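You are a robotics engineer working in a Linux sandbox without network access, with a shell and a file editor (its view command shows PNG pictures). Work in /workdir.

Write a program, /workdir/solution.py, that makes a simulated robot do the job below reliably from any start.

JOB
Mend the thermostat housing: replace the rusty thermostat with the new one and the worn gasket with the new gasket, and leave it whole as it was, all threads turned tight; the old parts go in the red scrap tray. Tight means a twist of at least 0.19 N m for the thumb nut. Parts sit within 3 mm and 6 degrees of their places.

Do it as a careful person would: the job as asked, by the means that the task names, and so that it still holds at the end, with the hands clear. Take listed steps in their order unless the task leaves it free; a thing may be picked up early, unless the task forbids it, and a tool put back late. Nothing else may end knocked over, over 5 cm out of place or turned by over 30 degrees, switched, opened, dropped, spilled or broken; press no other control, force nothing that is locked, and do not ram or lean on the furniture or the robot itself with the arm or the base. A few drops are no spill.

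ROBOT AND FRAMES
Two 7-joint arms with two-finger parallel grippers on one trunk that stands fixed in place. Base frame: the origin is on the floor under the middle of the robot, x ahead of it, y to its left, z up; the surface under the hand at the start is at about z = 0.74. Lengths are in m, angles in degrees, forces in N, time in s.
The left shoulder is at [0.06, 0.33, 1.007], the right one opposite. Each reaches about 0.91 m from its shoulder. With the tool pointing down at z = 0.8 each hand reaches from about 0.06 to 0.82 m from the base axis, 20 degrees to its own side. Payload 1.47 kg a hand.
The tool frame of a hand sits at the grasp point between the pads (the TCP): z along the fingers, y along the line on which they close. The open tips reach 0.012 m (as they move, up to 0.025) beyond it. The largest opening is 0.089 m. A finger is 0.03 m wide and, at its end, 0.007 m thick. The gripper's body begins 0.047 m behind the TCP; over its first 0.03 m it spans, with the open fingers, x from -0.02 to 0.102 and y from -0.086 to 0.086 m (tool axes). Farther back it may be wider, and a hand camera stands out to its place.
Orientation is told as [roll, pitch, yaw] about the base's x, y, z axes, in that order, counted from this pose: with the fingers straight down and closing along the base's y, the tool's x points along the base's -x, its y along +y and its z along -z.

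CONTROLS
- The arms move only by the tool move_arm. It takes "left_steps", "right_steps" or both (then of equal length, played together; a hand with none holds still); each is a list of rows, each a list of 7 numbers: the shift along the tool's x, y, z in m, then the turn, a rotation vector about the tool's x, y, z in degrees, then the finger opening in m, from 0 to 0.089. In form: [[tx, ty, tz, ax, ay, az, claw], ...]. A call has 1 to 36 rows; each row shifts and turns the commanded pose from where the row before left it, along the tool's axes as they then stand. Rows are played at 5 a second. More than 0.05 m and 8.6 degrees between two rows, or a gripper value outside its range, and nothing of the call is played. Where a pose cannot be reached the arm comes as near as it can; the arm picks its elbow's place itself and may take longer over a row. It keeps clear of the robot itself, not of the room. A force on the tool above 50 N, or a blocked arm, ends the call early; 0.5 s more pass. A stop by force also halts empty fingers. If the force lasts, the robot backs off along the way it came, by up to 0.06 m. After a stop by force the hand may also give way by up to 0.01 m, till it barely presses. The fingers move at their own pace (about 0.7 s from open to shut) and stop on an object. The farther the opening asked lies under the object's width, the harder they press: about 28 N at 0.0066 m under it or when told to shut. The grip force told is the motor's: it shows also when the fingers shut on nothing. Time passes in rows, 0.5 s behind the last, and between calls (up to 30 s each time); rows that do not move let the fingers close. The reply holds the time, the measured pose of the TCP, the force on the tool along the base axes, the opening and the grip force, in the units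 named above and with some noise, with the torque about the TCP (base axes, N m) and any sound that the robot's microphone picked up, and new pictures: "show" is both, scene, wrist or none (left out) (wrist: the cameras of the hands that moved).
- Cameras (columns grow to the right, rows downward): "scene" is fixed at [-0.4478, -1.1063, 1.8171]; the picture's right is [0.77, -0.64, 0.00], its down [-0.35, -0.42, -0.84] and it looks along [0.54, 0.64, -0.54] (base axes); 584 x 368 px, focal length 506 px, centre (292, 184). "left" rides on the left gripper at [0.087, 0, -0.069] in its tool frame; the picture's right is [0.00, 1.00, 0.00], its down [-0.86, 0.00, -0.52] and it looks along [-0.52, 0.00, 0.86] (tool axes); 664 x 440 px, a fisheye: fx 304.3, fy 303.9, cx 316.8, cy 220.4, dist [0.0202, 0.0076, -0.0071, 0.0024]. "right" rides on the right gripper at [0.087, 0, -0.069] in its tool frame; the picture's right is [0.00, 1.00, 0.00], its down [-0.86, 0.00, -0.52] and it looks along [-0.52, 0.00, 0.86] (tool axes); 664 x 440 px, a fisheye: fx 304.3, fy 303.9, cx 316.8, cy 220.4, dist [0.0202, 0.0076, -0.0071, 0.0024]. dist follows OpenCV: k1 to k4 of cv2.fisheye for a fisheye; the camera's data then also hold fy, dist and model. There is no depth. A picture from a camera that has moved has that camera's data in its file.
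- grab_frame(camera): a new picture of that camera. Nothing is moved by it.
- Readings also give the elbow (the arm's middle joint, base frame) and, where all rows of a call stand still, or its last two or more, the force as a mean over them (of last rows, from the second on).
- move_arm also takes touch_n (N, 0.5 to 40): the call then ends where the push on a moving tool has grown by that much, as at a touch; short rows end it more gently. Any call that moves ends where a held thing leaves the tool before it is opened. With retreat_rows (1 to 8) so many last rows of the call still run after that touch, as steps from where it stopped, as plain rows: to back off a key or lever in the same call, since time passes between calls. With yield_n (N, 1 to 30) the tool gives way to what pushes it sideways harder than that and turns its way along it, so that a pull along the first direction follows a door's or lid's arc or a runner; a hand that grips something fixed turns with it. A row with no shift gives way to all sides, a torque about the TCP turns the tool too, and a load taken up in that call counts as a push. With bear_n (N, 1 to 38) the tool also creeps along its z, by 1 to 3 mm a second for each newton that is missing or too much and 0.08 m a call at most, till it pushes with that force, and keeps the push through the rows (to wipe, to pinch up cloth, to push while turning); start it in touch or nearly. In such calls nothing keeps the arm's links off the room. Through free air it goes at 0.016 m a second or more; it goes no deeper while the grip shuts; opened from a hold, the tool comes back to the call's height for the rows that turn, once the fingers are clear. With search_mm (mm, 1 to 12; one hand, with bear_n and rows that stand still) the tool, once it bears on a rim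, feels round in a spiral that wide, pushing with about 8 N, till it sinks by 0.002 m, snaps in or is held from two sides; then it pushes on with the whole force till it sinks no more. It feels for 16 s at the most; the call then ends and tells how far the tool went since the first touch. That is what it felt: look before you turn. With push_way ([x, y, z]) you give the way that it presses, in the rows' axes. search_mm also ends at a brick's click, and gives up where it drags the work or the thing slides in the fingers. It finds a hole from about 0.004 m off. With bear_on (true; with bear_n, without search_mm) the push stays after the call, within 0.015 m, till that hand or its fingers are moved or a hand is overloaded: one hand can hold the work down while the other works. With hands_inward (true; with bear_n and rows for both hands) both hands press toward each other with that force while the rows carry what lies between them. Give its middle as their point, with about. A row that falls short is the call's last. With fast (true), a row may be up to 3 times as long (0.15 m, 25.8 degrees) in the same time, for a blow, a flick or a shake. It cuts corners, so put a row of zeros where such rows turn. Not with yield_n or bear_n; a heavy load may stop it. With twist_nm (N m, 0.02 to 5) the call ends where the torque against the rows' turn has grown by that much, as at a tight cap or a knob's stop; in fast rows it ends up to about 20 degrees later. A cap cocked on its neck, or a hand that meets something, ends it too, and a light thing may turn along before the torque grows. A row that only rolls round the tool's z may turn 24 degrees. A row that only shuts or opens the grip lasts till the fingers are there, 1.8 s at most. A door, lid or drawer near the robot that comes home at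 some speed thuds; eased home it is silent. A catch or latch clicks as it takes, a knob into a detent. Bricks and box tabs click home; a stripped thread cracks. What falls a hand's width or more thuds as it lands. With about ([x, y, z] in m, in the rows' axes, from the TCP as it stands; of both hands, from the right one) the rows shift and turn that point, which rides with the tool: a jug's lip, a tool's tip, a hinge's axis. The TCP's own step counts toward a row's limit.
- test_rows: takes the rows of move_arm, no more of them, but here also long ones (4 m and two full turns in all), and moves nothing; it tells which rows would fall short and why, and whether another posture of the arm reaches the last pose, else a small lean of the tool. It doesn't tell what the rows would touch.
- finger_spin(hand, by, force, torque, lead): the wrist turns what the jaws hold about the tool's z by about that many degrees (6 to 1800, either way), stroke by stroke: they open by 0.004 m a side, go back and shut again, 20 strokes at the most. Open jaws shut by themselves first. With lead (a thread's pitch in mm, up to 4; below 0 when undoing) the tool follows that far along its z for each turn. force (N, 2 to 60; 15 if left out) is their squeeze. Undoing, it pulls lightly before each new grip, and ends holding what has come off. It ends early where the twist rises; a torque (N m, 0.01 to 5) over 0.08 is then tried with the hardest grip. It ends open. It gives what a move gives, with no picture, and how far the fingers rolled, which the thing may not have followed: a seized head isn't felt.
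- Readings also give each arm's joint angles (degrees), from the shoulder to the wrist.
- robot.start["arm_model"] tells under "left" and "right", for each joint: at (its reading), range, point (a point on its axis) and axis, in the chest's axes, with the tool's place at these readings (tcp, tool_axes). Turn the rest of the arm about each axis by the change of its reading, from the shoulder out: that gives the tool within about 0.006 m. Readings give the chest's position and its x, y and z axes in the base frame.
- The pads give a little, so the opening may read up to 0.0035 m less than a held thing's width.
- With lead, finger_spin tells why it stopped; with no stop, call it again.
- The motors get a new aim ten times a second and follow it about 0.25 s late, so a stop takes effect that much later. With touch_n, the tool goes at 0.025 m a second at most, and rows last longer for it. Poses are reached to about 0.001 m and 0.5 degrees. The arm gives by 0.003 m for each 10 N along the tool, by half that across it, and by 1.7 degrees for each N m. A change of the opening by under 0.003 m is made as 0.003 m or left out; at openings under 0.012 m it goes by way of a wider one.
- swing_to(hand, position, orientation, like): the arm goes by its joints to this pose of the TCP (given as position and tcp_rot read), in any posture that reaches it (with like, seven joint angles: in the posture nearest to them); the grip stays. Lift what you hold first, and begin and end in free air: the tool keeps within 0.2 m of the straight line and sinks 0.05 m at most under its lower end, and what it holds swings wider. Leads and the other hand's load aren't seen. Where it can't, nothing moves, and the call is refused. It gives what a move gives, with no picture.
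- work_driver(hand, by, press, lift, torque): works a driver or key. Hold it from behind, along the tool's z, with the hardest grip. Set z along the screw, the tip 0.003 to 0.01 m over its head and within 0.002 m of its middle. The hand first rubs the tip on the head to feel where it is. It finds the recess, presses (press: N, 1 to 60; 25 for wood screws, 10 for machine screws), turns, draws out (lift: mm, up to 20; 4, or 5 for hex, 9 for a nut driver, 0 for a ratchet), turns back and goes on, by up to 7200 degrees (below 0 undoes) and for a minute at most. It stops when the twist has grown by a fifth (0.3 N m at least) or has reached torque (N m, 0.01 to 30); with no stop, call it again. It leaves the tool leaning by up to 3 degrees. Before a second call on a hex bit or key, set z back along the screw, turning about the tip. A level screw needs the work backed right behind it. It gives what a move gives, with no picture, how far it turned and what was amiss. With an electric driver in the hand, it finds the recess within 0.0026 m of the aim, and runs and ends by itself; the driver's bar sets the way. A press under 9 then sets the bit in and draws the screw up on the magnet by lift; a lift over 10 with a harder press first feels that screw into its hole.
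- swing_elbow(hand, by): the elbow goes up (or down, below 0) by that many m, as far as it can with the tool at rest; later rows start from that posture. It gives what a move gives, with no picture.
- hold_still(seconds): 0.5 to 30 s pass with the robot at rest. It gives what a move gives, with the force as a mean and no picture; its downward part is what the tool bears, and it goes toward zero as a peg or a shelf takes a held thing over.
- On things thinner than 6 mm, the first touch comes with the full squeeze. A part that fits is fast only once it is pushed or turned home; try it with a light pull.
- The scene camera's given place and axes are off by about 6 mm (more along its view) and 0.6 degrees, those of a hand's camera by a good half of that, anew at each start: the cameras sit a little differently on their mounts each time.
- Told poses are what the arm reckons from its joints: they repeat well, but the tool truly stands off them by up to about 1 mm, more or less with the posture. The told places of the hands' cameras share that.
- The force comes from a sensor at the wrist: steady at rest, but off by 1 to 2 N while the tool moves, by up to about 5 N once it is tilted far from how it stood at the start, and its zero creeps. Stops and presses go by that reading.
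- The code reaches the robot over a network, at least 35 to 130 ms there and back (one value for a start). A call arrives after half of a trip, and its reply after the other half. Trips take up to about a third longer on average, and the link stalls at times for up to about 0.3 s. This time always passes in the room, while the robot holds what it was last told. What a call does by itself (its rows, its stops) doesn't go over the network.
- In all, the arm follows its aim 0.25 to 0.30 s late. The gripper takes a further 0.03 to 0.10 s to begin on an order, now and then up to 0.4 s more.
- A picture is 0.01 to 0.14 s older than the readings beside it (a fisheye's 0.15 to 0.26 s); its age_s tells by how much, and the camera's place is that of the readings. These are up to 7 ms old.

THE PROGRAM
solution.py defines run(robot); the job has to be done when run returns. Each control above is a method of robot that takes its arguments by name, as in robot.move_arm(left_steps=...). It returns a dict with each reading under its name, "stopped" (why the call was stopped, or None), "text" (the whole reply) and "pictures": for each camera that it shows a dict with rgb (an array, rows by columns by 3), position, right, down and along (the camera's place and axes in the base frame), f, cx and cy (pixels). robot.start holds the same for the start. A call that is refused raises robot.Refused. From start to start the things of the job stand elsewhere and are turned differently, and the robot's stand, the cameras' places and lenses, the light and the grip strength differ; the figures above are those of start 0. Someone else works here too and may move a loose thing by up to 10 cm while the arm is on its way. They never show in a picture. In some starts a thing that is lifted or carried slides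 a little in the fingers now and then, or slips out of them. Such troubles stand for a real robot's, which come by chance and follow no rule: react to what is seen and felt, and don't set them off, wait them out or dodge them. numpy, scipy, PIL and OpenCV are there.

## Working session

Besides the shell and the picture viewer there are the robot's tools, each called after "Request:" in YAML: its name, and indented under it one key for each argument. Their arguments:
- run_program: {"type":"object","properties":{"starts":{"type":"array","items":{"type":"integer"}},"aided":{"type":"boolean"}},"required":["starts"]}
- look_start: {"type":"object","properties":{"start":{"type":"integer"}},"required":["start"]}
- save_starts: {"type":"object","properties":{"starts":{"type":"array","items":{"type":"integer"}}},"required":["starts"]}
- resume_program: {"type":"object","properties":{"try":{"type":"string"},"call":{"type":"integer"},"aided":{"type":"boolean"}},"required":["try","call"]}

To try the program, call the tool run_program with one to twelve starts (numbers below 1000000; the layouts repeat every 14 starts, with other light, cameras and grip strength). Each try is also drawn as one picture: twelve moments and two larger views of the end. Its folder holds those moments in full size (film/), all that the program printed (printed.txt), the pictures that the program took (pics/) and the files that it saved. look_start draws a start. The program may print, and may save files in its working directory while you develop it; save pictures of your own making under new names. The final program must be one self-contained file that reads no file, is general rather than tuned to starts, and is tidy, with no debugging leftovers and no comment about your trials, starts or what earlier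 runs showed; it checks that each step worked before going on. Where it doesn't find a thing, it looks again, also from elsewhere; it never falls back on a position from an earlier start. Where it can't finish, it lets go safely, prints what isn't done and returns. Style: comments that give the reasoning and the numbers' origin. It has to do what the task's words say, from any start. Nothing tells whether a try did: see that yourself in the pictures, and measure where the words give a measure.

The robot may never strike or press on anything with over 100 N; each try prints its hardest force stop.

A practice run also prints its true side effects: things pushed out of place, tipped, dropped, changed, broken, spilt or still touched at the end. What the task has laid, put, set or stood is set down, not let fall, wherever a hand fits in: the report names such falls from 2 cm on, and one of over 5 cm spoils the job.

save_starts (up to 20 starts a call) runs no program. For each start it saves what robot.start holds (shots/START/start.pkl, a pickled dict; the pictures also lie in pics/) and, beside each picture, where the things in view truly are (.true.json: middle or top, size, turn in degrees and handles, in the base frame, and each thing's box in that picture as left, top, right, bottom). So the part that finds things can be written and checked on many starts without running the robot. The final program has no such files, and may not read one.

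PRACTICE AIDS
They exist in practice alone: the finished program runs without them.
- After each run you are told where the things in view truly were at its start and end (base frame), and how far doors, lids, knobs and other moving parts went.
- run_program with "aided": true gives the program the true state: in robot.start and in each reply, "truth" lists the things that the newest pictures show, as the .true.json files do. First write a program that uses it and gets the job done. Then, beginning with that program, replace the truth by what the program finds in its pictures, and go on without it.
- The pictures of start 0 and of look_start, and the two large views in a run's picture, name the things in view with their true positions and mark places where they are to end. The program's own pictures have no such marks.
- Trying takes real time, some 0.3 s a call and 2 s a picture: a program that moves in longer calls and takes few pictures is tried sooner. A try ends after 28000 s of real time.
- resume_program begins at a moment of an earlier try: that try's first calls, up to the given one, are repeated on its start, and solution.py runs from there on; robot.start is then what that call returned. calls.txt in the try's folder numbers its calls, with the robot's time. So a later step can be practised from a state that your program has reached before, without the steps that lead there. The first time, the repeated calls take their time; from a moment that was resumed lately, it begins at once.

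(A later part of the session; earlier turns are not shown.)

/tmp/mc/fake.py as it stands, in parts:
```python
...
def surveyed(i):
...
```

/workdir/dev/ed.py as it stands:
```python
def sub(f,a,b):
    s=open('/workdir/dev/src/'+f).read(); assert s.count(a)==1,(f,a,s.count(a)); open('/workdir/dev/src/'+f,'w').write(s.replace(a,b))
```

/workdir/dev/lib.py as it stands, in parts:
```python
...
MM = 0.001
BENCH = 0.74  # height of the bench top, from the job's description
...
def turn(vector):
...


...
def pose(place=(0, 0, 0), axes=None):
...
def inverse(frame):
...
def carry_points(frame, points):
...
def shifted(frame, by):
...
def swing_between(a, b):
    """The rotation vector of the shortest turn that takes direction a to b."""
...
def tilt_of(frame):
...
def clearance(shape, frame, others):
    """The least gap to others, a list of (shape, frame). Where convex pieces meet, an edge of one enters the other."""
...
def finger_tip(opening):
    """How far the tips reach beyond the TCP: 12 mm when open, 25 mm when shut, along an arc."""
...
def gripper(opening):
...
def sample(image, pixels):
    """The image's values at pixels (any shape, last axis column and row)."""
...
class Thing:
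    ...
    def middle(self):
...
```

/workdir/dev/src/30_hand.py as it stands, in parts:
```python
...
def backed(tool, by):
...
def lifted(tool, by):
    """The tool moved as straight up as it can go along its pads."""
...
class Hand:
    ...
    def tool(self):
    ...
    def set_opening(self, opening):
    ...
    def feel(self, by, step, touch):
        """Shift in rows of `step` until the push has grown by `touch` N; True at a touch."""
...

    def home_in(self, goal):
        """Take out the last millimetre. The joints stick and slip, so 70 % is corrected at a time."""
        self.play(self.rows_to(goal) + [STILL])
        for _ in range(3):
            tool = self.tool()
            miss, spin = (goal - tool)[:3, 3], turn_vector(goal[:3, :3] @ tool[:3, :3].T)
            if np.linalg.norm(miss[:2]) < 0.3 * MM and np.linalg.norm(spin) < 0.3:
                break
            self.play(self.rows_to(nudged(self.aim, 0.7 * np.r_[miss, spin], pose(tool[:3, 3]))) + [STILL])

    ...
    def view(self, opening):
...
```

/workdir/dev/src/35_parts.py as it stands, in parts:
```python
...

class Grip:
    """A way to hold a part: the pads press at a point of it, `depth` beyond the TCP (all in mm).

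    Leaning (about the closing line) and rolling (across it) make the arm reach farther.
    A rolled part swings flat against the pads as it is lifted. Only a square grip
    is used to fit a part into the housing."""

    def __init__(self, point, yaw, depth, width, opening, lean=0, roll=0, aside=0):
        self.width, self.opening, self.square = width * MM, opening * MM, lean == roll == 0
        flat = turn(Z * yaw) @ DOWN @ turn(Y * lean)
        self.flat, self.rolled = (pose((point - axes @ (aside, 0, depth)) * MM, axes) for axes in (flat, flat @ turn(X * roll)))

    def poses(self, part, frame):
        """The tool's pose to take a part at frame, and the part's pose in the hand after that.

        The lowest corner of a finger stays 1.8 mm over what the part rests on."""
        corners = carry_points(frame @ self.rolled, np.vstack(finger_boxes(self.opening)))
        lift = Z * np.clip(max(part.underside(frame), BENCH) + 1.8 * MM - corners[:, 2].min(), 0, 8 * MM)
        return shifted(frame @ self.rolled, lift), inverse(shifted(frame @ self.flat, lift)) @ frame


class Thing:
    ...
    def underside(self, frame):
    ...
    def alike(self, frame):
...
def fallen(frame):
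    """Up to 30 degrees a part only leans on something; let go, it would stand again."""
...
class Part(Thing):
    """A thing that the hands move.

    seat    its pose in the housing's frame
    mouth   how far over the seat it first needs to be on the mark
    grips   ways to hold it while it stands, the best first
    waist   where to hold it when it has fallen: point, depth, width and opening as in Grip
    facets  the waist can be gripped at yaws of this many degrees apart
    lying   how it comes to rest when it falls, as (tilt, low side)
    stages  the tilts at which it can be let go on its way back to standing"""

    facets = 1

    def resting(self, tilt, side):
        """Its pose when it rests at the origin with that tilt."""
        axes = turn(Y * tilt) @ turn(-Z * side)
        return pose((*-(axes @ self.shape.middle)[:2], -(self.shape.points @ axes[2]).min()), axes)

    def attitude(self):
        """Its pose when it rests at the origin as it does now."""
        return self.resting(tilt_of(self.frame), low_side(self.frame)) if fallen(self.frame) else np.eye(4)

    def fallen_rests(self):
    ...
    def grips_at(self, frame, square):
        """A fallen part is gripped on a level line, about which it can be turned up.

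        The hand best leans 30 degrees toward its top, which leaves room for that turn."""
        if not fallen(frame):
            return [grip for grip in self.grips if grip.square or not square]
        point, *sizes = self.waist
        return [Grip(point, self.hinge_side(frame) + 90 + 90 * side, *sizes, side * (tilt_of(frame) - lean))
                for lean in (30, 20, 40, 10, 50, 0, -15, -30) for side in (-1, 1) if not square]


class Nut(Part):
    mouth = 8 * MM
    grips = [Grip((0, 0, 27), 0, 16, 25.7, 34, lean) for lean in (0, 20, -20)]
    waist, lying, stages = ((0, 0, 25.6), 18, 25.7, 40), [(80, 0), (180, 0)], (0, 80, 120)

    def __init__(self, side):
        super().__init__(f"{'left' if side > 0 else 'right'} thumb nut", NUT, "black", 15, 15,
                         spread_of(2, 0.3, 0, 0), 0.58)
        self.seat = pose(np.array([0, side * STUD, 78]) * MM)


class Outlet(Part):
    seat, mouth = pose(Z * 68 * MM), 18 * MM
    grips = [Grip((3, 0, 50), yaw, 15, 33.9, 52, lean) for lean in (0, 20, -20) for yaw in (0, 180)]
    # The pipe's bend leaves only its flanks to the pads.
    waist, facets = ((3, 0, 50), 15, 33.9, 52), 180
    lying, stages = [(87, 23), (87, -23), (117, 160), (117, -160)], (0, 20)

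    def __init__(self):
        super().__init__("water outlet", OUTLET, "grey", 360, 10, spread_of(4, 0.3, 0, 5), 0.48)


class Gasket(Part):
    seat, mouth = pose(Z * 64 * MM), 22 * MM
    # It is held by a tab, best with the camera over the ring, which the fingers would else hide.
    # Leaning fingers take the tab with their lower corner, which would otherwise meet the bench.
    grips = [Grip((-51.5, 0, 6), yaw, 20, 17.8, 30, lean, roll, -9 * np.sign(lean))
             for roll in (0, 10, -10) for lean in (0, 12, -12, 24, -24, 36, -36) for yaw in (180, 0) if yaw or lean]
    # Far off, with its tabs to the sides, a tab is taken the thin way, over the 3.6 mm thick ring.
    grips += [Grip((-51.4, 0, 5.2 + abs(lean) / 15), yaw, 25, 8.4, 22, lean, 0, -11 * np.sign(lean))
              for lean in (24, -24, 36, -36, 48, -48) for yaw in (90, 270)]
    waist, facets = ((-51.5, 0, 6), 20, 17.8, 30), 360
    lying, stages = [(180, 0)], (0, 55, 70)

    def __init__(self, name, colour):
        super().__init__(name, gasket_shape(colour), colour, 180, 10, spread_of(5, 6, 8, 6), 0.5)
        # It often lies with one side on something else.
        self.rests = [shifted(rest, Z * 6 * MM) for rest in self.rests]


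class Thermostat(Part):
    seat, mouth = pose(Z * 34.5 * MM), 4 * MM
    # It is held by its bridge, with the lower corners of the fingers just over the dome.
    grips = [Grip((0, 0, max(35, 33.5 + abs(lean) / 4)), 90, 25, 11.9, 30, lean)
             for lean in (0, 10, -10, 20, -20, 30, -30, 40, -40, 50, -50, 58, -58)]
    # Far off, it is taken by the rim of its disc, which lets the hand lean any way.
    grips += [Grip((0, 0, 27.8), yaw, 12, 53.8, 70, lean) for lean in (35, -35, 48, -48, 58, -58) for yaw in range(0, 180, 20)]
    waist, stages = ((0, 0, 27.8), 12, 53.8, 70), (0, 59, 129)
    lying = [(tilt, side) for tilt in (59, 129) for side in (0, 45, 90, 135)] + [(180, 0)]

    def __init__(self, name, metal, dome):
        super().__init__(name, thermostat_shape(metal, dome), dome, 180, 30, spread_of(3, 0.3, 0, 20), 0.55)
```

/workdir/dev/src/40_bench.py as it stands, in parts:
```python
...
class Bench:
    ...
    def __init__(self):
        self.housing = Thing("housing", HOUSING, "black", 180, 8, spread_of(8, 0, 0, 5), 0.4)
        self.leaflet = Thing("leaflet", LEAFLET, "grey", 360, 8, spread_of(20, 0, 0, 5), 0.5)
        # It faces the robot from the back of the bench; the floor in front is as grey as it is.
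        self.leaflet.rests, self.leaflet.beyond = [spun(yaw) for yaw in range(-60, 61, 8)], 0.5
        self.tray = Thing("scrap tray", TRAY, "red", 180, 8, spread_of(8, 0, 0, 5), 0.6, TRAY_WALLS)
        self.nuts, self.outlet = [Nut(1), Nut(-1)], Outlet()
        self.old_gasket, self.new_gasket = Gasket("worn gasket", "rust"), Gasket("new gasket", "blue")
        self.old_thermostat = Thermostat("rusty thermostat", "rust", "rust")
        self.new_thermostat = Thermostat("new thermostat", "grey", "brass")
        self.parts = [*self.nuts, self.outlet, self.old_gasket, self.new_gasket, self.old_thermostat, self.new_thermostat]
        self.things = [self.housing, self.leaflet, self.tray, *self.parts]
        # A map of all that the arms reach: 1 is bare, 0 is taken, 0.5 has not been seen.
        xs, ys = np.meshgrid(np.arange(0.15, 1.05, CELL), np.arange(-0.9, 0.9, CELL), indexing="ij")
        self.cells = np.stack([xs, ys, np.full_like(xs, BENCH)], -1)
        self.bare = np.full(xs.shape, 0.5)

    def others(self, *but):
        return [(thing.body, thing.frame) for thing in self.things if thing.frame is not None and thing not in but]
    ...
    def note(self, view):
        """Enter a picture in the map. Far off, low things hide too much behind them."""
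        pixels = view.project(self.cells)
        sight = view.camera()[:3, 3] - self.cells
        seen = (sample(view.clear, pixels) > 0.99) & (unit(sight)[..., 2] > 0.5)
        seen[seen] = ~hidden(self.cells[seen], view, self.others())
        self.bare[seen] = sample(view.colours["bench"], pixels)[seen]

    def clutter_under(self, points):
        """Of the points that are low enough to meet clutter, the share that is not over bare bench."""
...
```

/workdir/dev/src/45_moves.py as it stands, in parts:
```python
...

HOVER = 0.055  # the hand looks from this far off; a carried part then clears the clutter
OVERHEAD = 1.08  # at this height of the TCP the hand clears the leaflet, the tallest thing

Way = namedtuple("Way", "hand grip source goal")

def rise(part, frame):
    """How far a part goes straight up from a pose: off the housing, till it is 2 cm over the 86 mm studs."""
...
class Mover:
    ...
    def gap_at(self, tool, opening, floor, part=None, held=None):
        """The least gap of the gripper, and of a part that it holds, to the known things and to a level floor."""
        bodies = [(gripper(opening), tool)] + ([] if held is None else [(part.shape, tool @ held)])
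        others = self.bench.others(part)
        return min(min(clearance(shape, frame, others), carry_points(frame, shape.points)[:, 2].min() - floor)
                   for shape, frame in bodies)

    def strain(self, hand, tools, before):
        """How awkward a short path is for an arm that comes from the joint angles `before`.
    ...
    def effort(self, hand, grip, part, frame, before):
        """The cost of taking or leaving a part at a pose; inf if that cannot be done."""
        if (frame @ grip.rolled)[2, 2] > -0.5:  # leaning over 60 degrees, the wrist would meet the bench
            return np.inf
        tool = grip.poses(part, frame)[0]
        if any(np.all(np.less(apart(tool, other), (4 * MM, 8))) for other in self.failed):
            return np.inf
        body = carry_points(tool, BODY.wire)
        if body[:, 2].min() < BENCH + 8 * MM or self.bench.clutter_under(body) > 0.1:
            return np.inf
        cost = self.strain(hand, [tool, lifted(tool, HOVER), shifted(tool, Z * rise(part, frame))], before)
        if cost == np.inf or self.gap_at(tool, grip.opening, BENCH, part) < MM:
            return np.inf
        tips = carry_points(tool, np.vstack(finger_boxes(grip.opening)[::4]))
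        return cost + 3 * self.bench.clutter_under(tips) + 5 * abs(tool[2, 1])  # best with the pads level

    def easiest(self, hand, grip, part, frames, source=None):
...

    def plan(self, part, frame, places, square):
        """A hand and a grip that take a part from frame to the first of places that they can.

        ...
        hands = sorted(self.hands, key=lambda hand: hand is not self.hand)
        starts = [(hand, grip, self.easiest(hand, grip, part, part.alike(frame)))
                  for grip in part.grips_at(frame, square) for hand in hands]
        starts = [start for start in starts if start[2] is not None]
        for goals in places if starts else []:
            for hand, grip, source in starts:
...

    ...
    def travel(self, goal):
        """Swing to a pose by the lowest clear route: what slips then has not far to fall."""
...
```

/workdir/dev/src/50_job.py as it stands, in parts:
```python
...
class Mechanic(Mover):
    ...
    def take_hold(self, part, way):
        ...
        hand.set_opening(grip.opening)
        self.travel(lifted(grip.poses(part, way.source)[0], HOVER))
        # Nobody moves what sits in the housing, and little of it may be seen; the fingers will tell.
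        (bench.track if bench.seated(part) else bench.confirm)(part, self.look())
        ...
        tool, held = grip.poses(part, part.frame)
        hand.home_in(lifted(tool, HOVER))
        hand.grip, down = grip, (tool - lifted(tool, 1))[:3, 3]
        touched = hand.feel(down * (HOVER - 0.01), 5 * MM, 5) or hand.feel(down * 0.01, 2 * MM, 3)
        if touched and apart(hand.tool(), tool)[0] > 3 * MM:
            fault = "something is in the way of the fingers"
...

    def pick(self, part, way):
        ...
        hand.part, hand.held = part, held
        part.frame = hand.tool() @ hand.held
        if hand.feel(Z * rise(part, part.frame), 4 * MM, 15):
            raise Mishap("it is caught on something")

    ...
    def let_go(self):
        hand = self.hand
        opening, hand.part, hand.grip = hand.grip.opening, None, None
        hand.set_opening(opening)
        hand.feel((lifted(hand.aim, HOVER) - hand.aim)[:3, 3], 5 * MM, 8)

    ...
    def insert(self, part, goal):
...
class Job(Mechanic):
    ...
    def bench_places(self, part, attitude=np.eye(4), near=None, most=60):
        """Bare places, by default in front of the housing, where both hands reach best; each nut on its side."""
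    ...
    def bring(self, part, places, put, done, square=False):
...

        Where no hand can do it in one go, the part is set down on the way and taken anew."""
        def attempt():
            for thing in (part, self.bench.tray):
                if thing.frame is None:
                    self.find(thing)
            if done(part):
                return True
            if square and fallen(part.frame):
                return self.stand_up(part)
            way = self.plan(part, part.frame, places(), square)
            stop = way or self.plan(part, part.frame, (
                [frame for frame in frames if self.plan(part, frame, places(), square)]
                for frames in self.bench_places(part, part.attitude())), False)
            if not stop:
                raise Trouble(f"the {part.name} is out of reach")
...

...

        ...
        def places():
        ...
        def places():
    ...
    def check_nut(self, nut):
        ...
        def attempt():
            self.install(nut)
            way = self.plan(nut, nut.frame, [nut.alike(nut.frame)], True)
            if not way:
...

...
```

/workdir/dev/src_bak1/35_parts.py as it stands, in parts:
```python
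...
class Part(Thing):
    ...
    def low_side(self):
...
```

```bash
sleep 30; pgrep -f t40.py; cat /tmp/b0.txt /tmp/b1.txt | sort > /tmp/base40.txt; cat /tmp/base40.txt | cut -c1-150
```

```text
021_start108/191l    new thermostat    F s0.68 e 1.0 a   0     | N s0.68 e 0.6 a   0     14s
021_start109/117r    right thumb nut   F s0.65 e 3.3 a  16 BAD | N s0.69 e 1.4 a   0     10s
021_start109/327r    right thumb nut   F s0.77 e 1.0 a  -2     | N s0.73 e 1.0 a  -1     11s
021_start112/198l    new thermostat    F s0.74 e 1.3 a   0     | N s0.72 e 1.2 a   0     20s
024_start108/102l    right thumb nut   F s0.55 e 0.8 a   0     | N s0.35 e10.1 a  56 BAD 9s
024_start108/130l    water outlet      F s0.47 e 0.9 a   0     | N s0.45 e 0.9 a   0     21s
024_start108/153l    water outlet      F s0.46 e 1.0 a   0     | N s0.44 e 1.2 a   0     20s
024_start108/179l    water outlet      F s0.45 e 1.1 a   0     | N s0.44 e 1.4 a   0     21s
024_start108/205l    water outlet      F s0.46 e 0.9 a   0     | N s0.45 e 1.0 a   0     21s
024_start108/229l    water outlet      F s0.46 e 1.2 a   0     | N s0.44 e 1.2 a   0     20s
024_start108/252l    water outlet      F s0.46 e 0.8 a   0     | N s0.44 e 0.9 a   0     20s
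024_start108/278l    water outlet      F s0.45 e 0.7 a   0     | N s0.45 e 1.2 a   0     20s
024_start108/301l    water outlet      F s0.45 e 0.9 a   0     | N s0.43 e 1.1 a   0     20s
024_start108/327l    water outlet      F s0.45 e 0.9 a   0     | N s0.45 e 1.1 a   0     21s
024_start108/353l    water outlet      F s0.44 e 1.0 a   0     | N s0.48 e 0.9 a   1     20s
024_start108/378l    water outlet      F s0.43 e 1.0 a   0     | N s0.42 e 0.9 a   0     21s
024_start108/404l    water outlet      F s0.44 e 1.2 a   0     | N s0.43 e 1.1 a   0     20s
024_start108/430l    water outlet      F s0.46 e 0.9 a   0     | N s0.43 e 1.1 a   0     21s
024_start200/154l    worn gasket       F s0.52 e 2.1 a   0     | F s0.50 e 2.0 a   0     17s
024_start200/183l    worn gasket       F s0.56 e 3.4 a   0     | N s0.58 e 3.2 a   1     14s
024_start202/195l    new thermostat    F s0.67 e 0.8 a   0     | N s0.65 e 0.8 a  -0     21s
024_start203/200l    new thermostat    F s0.79 e 1.6 a   0     | N s0.71 e 1.3 a   0     18s
024_start205/241r    water outlet      F s0.68 e 0.9 a   0     | N s0.69 e 0.8 a   0     20s
024_start207/189r    new thermostat    F s0.67 e 0.5 a   0     | N s0.70 e 0.4 a   0     22s
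024_start207/235r    new gasket        F s0.91 e 1.2 a   1     | N s0.87 e 1.2 a   1     14s
024_start210/138l    water outlet      F s0.60 e 1.3 a  -0     | N s0.73 e 1.2 a   0     20s
024_start211/141l    water outlet      F s0.68 e 1.6 a   0     | N s0.70 e 1.6 a   0     20s
025_start206/293l    left thumb nut    F s0.79 e 1.2 a   5     | N s0.75 e 0.7 a  -4     11s
025_start206/320l    left thumb nut    F s0.82 e 1.8 a  -6     | N s0.77 e 0.7 a  -4     12s
025_start206/347l    left thumb nut    F s0.79 e 2.2 a  -6     | N s0.77 e 1.9 a  -5     11s
025_start220/184l    new thermostat    F s0.35 e324.8 a 110 BAD | F s0.33 e312.4 a 128 BAD | F s0.83 e 0.8 a   0     | N s0.76 e 0.4 a   0     37s
026_start224/159l    worn gasket       F s0.58 e 0.7 a   0     | F s0.59 e 0.7 a   0     17s
026_start225/318r    right thumb nut   F s0.73 e 1.7 a  12     | N s0.68 e 1.3 a   0     12s
026_start226/191l    new thermostat    F s0.75 e 1.4 a   0     | N s0.68 e 1.2 a   0     16s
026_start229/198r    new thermostat    F s0.71 e 0.8 a   0     | N s0.71 e 0.5 a   0     18s
026_start231/294l    left thumb nut    F s0.80 e 3.1 a  -5     | N s0.82 e 0.8 a  -1     10s
026_start234/120l    right thumb nut   F s0.84 e 1.4 a  -3     | N s0.78 e 1.5 a  -2     9s
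026_start234/147l    right thumb nut   F s0.80 e 0.8 a  -3     | N s0.82 e 1.4 a  -0     10s
026_start234/239l    new thermostat    F s0.80 e 1.6 a   0     | N s0.81 e 1.7 a   0     17s
026_start234/261l    new thermostat    F s0.79 e 0.8 a   0     | N s0.75 e 0.7 a   0     20s
028_start0/117l      right thumb nut   F s0.81 e 1.0 a  -2     | N s0.76 e 1.2 a  -5     10s
028_start0/140l      right thumb nut   F s0.81 e 0.9 a  -5     | N s0.78 e 0.7 a  -3     9s
028_start0/220l      rusty thermostat  F s0.58 e 3.7 a   2     | N s0.53 e 0.8 a   0     14s
028_start0/262l      new thermostat    F s0.82 e 0.8 a   0     | N s0.74 e 0.7 a   0     20s
028_start0/308r      new gasket        F s0.85 e 0.7 a   0     | N s0.88 e 0.2 a   0     14s
029_start1/136l      water outlet      F s0.47 e 0.7 a   0     | N s0.47 e 0.6 a   0     21s
029_start1/157l      water outlet      F s0.70 e 0.6 a   0     | N s0.69 e 0.4 a   0     21s
029_start1/266r      water outlet      F s0.52 e 1.7 a  -1     | N s0.50 e 1.6 a  -1     20s
029_start1/291r      water outlet      F s0.47 e 3.3 a  -1     | N s0.52 e 4.2 a  -0     20s
029_start10/064l     left thumb nut    F s0.79 e 1.0 a  -3     | N s0.80 e 1.0 a  -1     9s
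029_start10/162l     water outlet      F s0.60 e 2.0 a  -1     | N s0.60 e 2.3 a   1     20s
029_start11/137l     water outlet      F s0.42 e 0.9 a   0     | N s0.47 e 0.8 a   0     19s
029_start12/076l     left thumb nut    F s0.78 e 1.1 a  -4     | N s0.80 e 0.9 a  -2     11s
029_start12/204l     worn gasket       F s0.71 e 1.2 a  -2     | N s0.74 e 1.1 a  -1     14s
029_start12/226l     worn gasket       F s0.77 e 1.6 a   1     | N s0.76 e 1.5 a   1     13s
029_start12/264l     new thermostat    F s0.83 e 1.8 a   0     | N s0.79 e 1.4 a   0     19s
029_start12/312r     new gasket        F s0.89 e 1.3 a  -0     | N s0.85 e 1.0 a  -0     13s
029_start12/349l     new gasket        F s0.94 e 1.6 a   0     | N s0.92 e 1.2 a   0     13s
029_start2/164l      worn gasket       F s0.71 e 1.5 a   0     | N s0.72 e 1.3 a   0     13s
029_start3/061l      left thumb nut    F s0.69 e101.3 a  67 BAD | N s0.43 e92.6 a-140 BAD | F s0.44 e312.9 a-159 BAD | F s0.52 e70.8 a-169 BAD 21s
029_start4/161l      worn gasket       F s0.59 e 0.7 a   0     | F s0.58 e 0.8 a   0     16s
029_start4/203l      rusty thermostat  F s0.54 e 2.9 a   2     | N s0.58 e 1.3 a   3     16s
029_start4/240l      new thermostat    F s0.77 e 0.5 a   0     | N s0.71 e 0.4 a   0     18s
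029_start4/260l      new thermostat    F s0.78 e 0.6 a   0     | N s0.72 e 0.6 a   0     19s
029_start4/310r      new gasket        F s0.88 e 0.3 a  -1     | N s0.89 e 0.3 a  -0     13s
029_start5/136l      water outlet      F s0.52 e 0.8 a   0     | N s0.48 e 0.7 a   0     21s
029_start5/160l      water outlet      F s0.52 e 1.5 a   1     | N s0.51 e 0.8 a   2     20s
029_start5/184l      water outlet      F s0.64 e 1.1 a   2     | N s0.54 e 0.9 a  -1     20s
029_start5/224l      worn gasket       F s0.61 e 1.6 a   0     | N s0.64 e 0.7 a   1     15s
029_start5/248l      worn gasket       F s0.64 e 0.7 a   1     | N s0.63 e 1.1 a   0     14s
029_start5/311r      new thermostat    F s0.78 e 1.1 a   0     | N s0.80 e 1.4 a   0     18s
029_start6/156l      worn gasket       F s0.58 e 1.1 a   0     | F s0.58 e 1.2 a   0     16s
029_start6/178l      worn gasket       F s0.69 e 0.6 a  -1     | N s0.61 e 8.0 a-160 BAD 14s
029_start6/202l      worn gasket       F s0.63 e 8.3 a-177 BAD | N s0.63 e 0.9 a  -2     13s
029_start6/243l      worn gasket       F s0.68 e 0.4 a  -2     | N s0.66 e 0.3 a  -2     13s
029_start7/181l      rusty thermostat  F s0.63 e 3.6 a   3     | N s0.53 e 1.9 a   0     15s
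029_start7/223l      new thermostat    F s0.44 e 6.0 a   9 BAD | N s0.63 e 0.8 a   1     19s
029_start7/247l      new thermostat    F s0.60 e 2.7 a   1     | N s0.66 e 1.7 a  -0     20s
029_start7/336l      new gasket        F s0.84 e 2.9 a   2     | N s0.83 e 1.7 a   2     14s
029_start7/358l      new gasket        F s0.79 e 3.9 a   3     | N s0.77 e 2.6 a   2     14s
029_start8/163l      worn gasket       F s0.58 e 1.0 a   0     | F s0.60 e 1.1 a   0     17s
029_start8/269l      water outlet      F s0.70 e 1.0 a   0     | N s0.70 e 1.1 a   0     19s
029_start9/124r      right thumb nut   F s0.68 e 1.4 a  -3     | N s0.67 e 1.2 a  -1     9s
029_start9/177l      water outlet      F s0.53 e 2.0 a  -1     | N s0.59 e 1.9 a   0     19s
```

```bash
cd /workdir/dev; cat > t41.py <<'E'
from fake import *
for i in range(14):
    b=surveyed(i).bench; H=b.housing.middle(); bare=b.bare>0.7
    ys=b.cells[0,:,1][bare.sum(0)>=5]; xs=b.cells[:,0,0][bare.sum(1)>=5]
    print(i,H[:2].round(3),'y',(ys.min()-H[1]).round(2),(ys.max()-H[1]).round(2),'x',(xs.min()-H[0]).round(2),(xs.max()-H[0]).round(2),'leaf',(b.leaflet.frame[:2,3]-H[:2]).round(2))
E
python3 t41.py; python3 mont.py /tmp/a.png 2 1.3 ../shots/1/pics/000_left.png ../shots/1/pics/000_scene.png ../runs/029_start1/film/00*.png ../runs/029_start6/film/00*.png
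```

```text
0 [0.644 0.116] y -0.65 0.64 x -0.32 0.4 leaf [0.17 0.08]
1 [ 0.593 -0.032] y -0.65 0.64 x -0.32 0.45 leaf [ 0.17 -0.02]
2 [0.646 0.02 ] y -0.64 0.64 x -0.33 0.39 leaf [0.29 0.02]
3 [ 0.545 -0.031] y -0.65 0.64 x -0.32 0.5 leaf [ 0.28 -0.08]
4 [0.593 0.169] y -0.65 0.65 x -0.32 0.44 leaf [ 0.18 -0.09]
5 [ 0.546 -0.03 ] y -0.65 0.64 x -0.33 0.49 leaf [ 0.14 -0.12]
6 [0.643 0.172] y -0.65 0.65 x -0.32 0.4 leaf [ 0.26 -0.11]
7 [0.648 0.169] y -0.65 0.65 x -0.33 0.39 leaf [0.29 0.02]
8 [0.594 0.072] y -0.65 0.64 x -0.32 0.45 leaf [ 0.22 -0.04]
9 [ 0.595 -0.03 ] y -0.65 0.64 x -0.33 0.44 leaf [ 0.28 -0.08]
10 [0.695 0.118] y -0.65 0.64 x -0.33 0.34 leaf [ 0.22 -0.1 ]
11 [0.592 0.02 ] y -0.65 0.64 x -0.32 0.45 leaf [ 0.19 -0.16]
12 [0.694 0.169] y -0.65 0.64 x -0.32 0.35 leaf [ 0.2  -0.07]
13 [ 0.643 -0.03 ] y -0.65 0.64 x -0.32 0.4 leaf [0.13 0.02]
```

View /tmp/a.png

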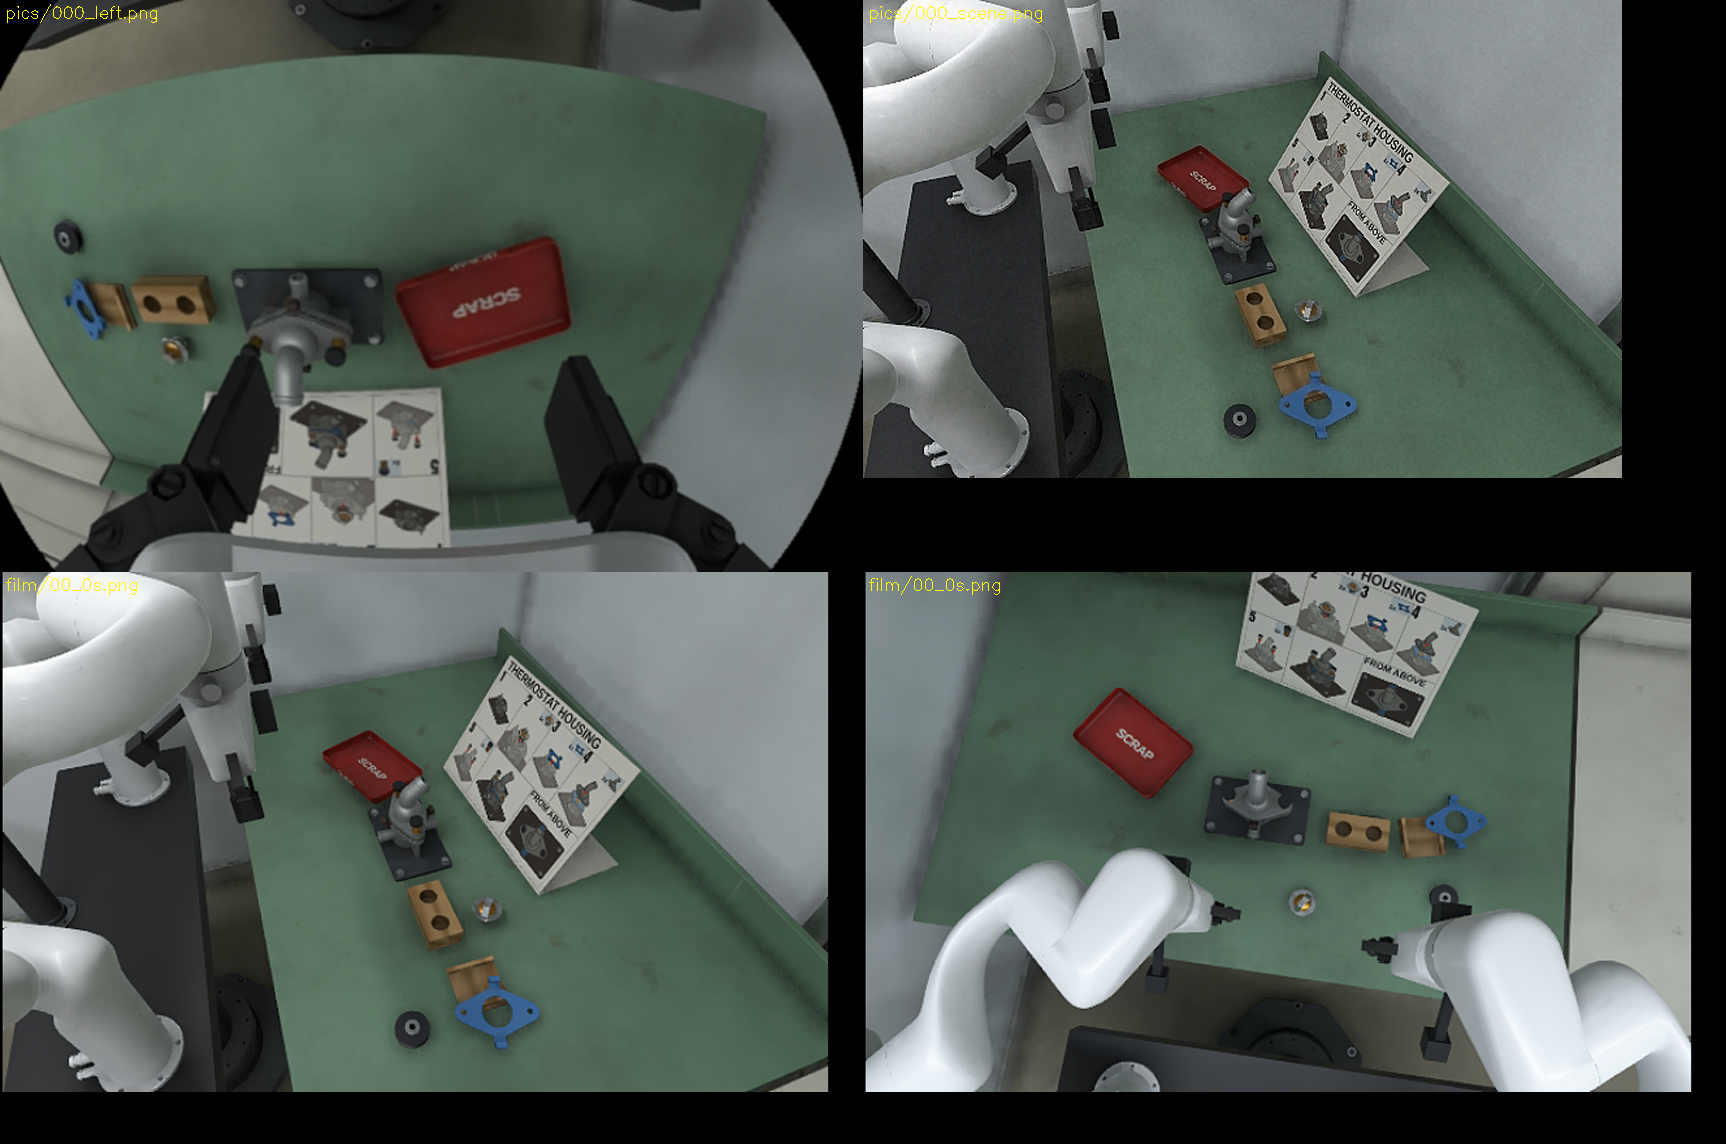

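```bash
cd /workdir/dev; cat > /tmp/p.py <<'E'
import sys; sys.path.insert(0,'/workdir/dev')
from ed import sub
# ---- grips
sub('35_parts.py','''    is used to fit a part into the housing."""

    def __init__''','''    is used to fit a part into the housing."""

    porch = 0.0  # the last stretch of the fingers' way in, which is along their length

    def __init__''')
sub('35_parts.py','''        lift = Z * np.clip(max(part.underside(frame), BENCH) + 1.8 * MM - corners[:, 2].min(), 0, 8 * MM)
        return shifted(frame @ self.rolled, lift), inverse(shifted(frame @ self.flat, lift)) @ frame
''','''        lift = np.clip(max(part.underside(frame), BENCH) + 1.8 * MM - corners[:, 2].min(), 0, 8 * MM)
        return lifted(frame @ self.rolled, lift), inverse(lifted(frame @ self.flat, lift)) @ frame

    def hover(self, tool):
        return lifted(backed(tool, self.porch), HOVER)


class Pinch(Grip):
    """A grip for a part that lies awkwardly: on any line, from any side, 10 mm in from the tips."""

    porch = 0.03

    def __init__(self, point, line, width, lean, flip):
        self.width, self.opening, self.square = width * MM, (width + 12) * MM, False
        axes = turn(swing_between(Y, line)) @ turn(Y * lean) @ turn(Z * flip)
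        self.flat = self.rolled = backed(pose(np.multiply(point, MM), axes), finger_tip(self.opening) - 0.01)
''')
sub('45_moves.py','''HOVER = 0.055  # the hand looks from this far off; a carried part then clears the clutter
''','')
sub('35_parts.py','''class Grip:''','''HOVER = 0.055  # the hand looks from this far off; a carried part then clears the clutter


class Grip:''')
sub('35_parts.py','''    stages  the tilts at which it can be let go on its way back to standing"""
''','''    stages  the tilts at which it can be let go on its way back to standing
    handles all else that the pads can press on, as (point, closing line, width)"""
''')
sub('35_parts.py','''        """Its pose when it rests at the origin as it does now."""
        return self.resting(tilt_of(self.frame), low_side(self.frame)) if fallen(self.frame) else np.eye(4)
''','''        """Its pose when it rests at the origin, tilted about as it is now."""
        tilt = min([0] + [tilt for tilt, _ in self.lying], key=lambda tilt: abs(tilt - tilt_of(self.frame)))
        return self.resting(tilt, low_side(self.frame)) if tilt else np.eye(4)
''')
sub('35_parts.py','''for side in (-1, 1) if not square]

''','''for side in (-1, 1) if not square]

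    def pinches(self):
        """All grips on its handles, those from straight above first."""
        grips = [Pinch(*handle, lean, flip) for handle in self.handles for lean in range(0, 360, 15) for flip in (0, 180)]
        return sorted(grips, key=lambda grip: min((frame @ grip.flat)[2, 2] for frame in self.alike(self.frame)))

''')
sub('35_parts.py','''[(80, 0), (180, 0)], (0, 80, 120)
''','''[(80, 0), (180, 0)], (0, 80, 120)
    handles = [((0, 0, 25.6), Y, 25.7), ((0, 0, 15), Z, 30.5)]  # across its head, and lengthwise
''')
sub('35_parts.py','''(117, -160)], (0, 20)
''','''(117, -160)], (0, 20)
    # Its neck, the ears of its flange, and two places all round its spout.
    handles = [((3, 0, 50), Y, 33.9)] + [((0, y, 4.6), Z, 8.2) for y in (-56, 56)]
    handles += [(point, turn(Y * 47) @ turn(Z * yaw) @ X, 34) for point in ((17, 0, 67), (26, 0, 75)) for yaw in range(0, 180, 30)]
''')
sub('35_parts.py','''[(180, 0)], (0, 55, 70)
''','''[(180, 0)], (0, 55, 70)
    handles = [((-51.5, 0, 6), Y, 17.8), ((0, 58, 1.8), Z, 3.6)]  # a tab, and an ear by its faces
''')
sub('35_parts.py','''(0, 45, 90, 135)] + [(180, 0)]
''','''(0, 45, 90, 135)] + [(180, 0)]
    # Its bridge, its two ends, and the rim of its disc.
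    handles = [((0, 0, 41), X, 11.9), ((0, 0, 23), Z, 46.4)] + [((0, 0, 27.8), turn(Z * yaw) @ X, 53.8) for yaw in range(0, 180, 30)]
''')
# ---- planning
sub('45_moves.py','''        """The least gap of the gripper, and of a part that it holds, to the known things and to a level floor."""
        bodies = [(gripper(opening), tool)] + ([] if held is None else [(part.shape, tool @ held)])
        others = self.bench.others(part)
        return min(min(clearance(shape, frame, others), carry_points(frame, shape.points)[:, 2].min() - floor)
                   for shape, frame in bodies)
''','''        """The least gap of the gripper, and of a part that it holds, to the known things, the wall and a level floor."""
        bodies = [(gripper(opening), tool)] + ([] if held is None else [(part.shape, tool @ held)])
        points = np.vstack([carry_points(frame, shape.points) for shape, frame in bodies])
        return min(points[:, 2].min() - floor, self.bench.wall - points[:, 1].max(),
                   *(clearance(shape, frame, self.bench.others(part)) for shape, frame in bodies))
''')
sub('45_moves.py','''        if (frame @ grip.rolled)[2, 2] > -0.5:  # leaning over 60 degrees, the wrist would meet the bench
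''','''        if (frame @ grip.rolled)[2, 2] > -0.15:  # the hand has to come from above
''')
sub('45_moves.py','''        cost = self.strain(hand, [tool, lifted(tool, HOVER), shifted(tool, Z * rise(part, frame))], before)
        if cost == np.inf or self.gap_at(tool, grip.opening, BENCH, part) < MM:
            return np.inf
''','''        porch = backed(tool, grip.porch)
        cost = self.strain(hand, [tool, grip.hover(tool), shifted(porch, Z * rise(part, frame))], before)
        if cost == np.inf or self.gap_at(tool, grip.opening, BENCH, part) < MM:
            return np.inf
        # A pinch is tried blindly from all sides, so the part itself may be in the way.
        if grip.porch and any(clearance(gripper(grip.opening), spot, self.bench.others(part) + [(part.shape, frame)]) < MM
                              for spot in (tool, porch, lifted(porch, HOVER / 2))):
            return np.inf
''')
sub('45_moves.py','''    def plan(self, part, frame, places, square):
        """A hand and a grip that''','''    def plan(self, part, frame, grips, places):
        """A hand and one of grips that''')
sub('45_moves.py','''        starts = [(hand, grip, self.easiest(hand, grip, part, part.alike(frame)))
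                  for grip in part.grips_at(frame, square) for hand in hands]
        starts = [start for start in starts if start[2] is not None]
''','''        starts = ((hand, grip, self.easiest(hand, grip, part, part.alike(frame))) for grip in grips for hand in hands)
        starts = list(islice((start for start in starts if start[2] is not None), 80))
''')
sub('50_job.py','''            way = self.plan(part, part.frame, places(), square)
            stop = way or self.plan(part, part.frame, (
                [frame for frame in frames if self.plan(part, frame, places(), square)]
                for frames in self.bench_places(part, part.attitude())), False)
''','''            way = direct(part.frame)
            stop = (way or self.plan(part, part.frame, part.grips_at(part.frame, False), (
                        filter(direct, frames) for frames in self.bench_places(part, part.attitude())))
                    or self.plan(part, part.frame, part.pinches(), self.bench_places(part, part.attitude(), most=12)))
'''.replace("filter(direct, frames)","[frame for frame in frames if direct(frame)]"))
sub('50_job.py','''        Where no hand can do it in one go, the part is set down on the way and taken anew."""
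        def attempt():
''','''        Where no hand can do it in one go, the part is set down on the way and taken anew.
        If the usual grips do not get at it, it is first pinched out of its corner."""
        def direct(frame):
            return self.plan(part, frame, part.grips_at(frame, square), places())

        def attempt():
''')
sub('50_job.py','''self.plan(nut, nut.frame, [nut.alike(nut.frame)], True)''','''self.plan(nut, nut.frame, nut.grips[:1], [nut.alike(nut.frame)])''')
# ---- taking and leaving
sub('50_job.py','''        self.travel(lifted(grip.poses(part, way.source)[0], HOVER))
''','''        tool = grip.poses(part, way.source)[0]
        try:
            self.travel(grip.hover(tool))
        except Mishap:
            self.failed.append(tool)
            raise
''')
sub('50_job.py','''        hand.home_in(lifted(tool, HOVER))
        hand.grip, down = grip, (tool - lifted(tool, 1))[:3, 3]
        touched = hand.feel(down * (HOVER - 0.01), 5 * MM, 5) or hand.feel(down * 0.01, 2 * MM, 3)
''','''        hand.home_in(grip.hover(tool))
        hand.grip, down = grip, (tool - lifted(tool, 1))[:3, 3]
        touched = (hand.feel(down * (HOVER - 0.01), 5 * MM, 5) or hand.feel(down * 0.01, 2 * MM, 3)
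                   or hand.slide(grip.porch))
''')
sub('50_job.py','''        part.frame = hand.tool() @ hand.held
        if hand.feel(Z * rise''','''        part.frame = hand.tool() @ hand.held
        hand.slide(-way.grip.porch)
        if hand.feel(Z * rise''')
sub('50_job.py','''        opening, hand.part, hand.grip = hand.grip.opening, None, None
        hand.set_opening(opening)
''','''        grip, hand.part, hand.grip = hand.grip, None, None
        hand.set_opening(grip.opening)
        hand.slide(-grip.porch)
''')
sub('30_hand.py','''    def home_in(self''','''    def slide(self, by):
        """Feel along the fingers, if at all; True at a touch."""
        return by != 0 and self.feel(by * self.aim[:3, 2], 3 * MM, 5)

    def home_in(self''')
# ---- bench
sub('40_bench.py','''        self.bare = np.full(xs.shape, 0.5)
''','''        self.bare = np.full(xs.shape, 0.5)
        self.wall = 0.0  # a wall rises at the bench's left end: the y up to which the top has been seen
''')
sub('40_bench.py','''        self.bare[seen] = sample(view.colours["bench"], pixels)[seen]
''','''        self.bare[seen] = sample(view.colours["bench"], pixels)[seen]
        self.wall = self.cells[0, (self.bare > 0.7).sum(0) >= 5, 1].max(initial=self.wall)
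''')
E
python3 /tmp/p.py && ./build.sh; grep -n "Fit\b\|score(" src/*.py | cut -c1-170
```

```text
src/25_fit.py:143:Fit = namedtuple("Fit", "frame quality likeness")
src/25_fit.py:149:    """Fit the edges to a fraction of a pixel.
src/25_fit.py:181:    return Fit(fitted, quality, max(alike, default=0))
src/40_bench.py:12:def score(fit):
src/40_bench.py:88:        return max(fits, key=score, default=Fit(thing.frame, 0, 0))
src/40_bench.py:116:        return askew if score(askew) > score(plain) + 0.05 else plain
src/40_bench.py:121:        if score(fit) >= thing.bar:
src/40_bench.py:123:        return score(fit) >= thing.bar
src/40_bench.py:135:        fit = near if score(near) > score(far) - 0.04 else far
src/40_bench.py:137:        if score(fit) >= bar:
src/40_bench.py:139:        return score(fit) >= bar
src/50_job.py:21:        if score(fit) < 0.8 * bench.housing.bar:
src/50_job.py:50:                if score(fit) > 0.7 * thing.bar:
src/50_job.py:55:            if score(fit) >= 0.85 * thing.bar:
```

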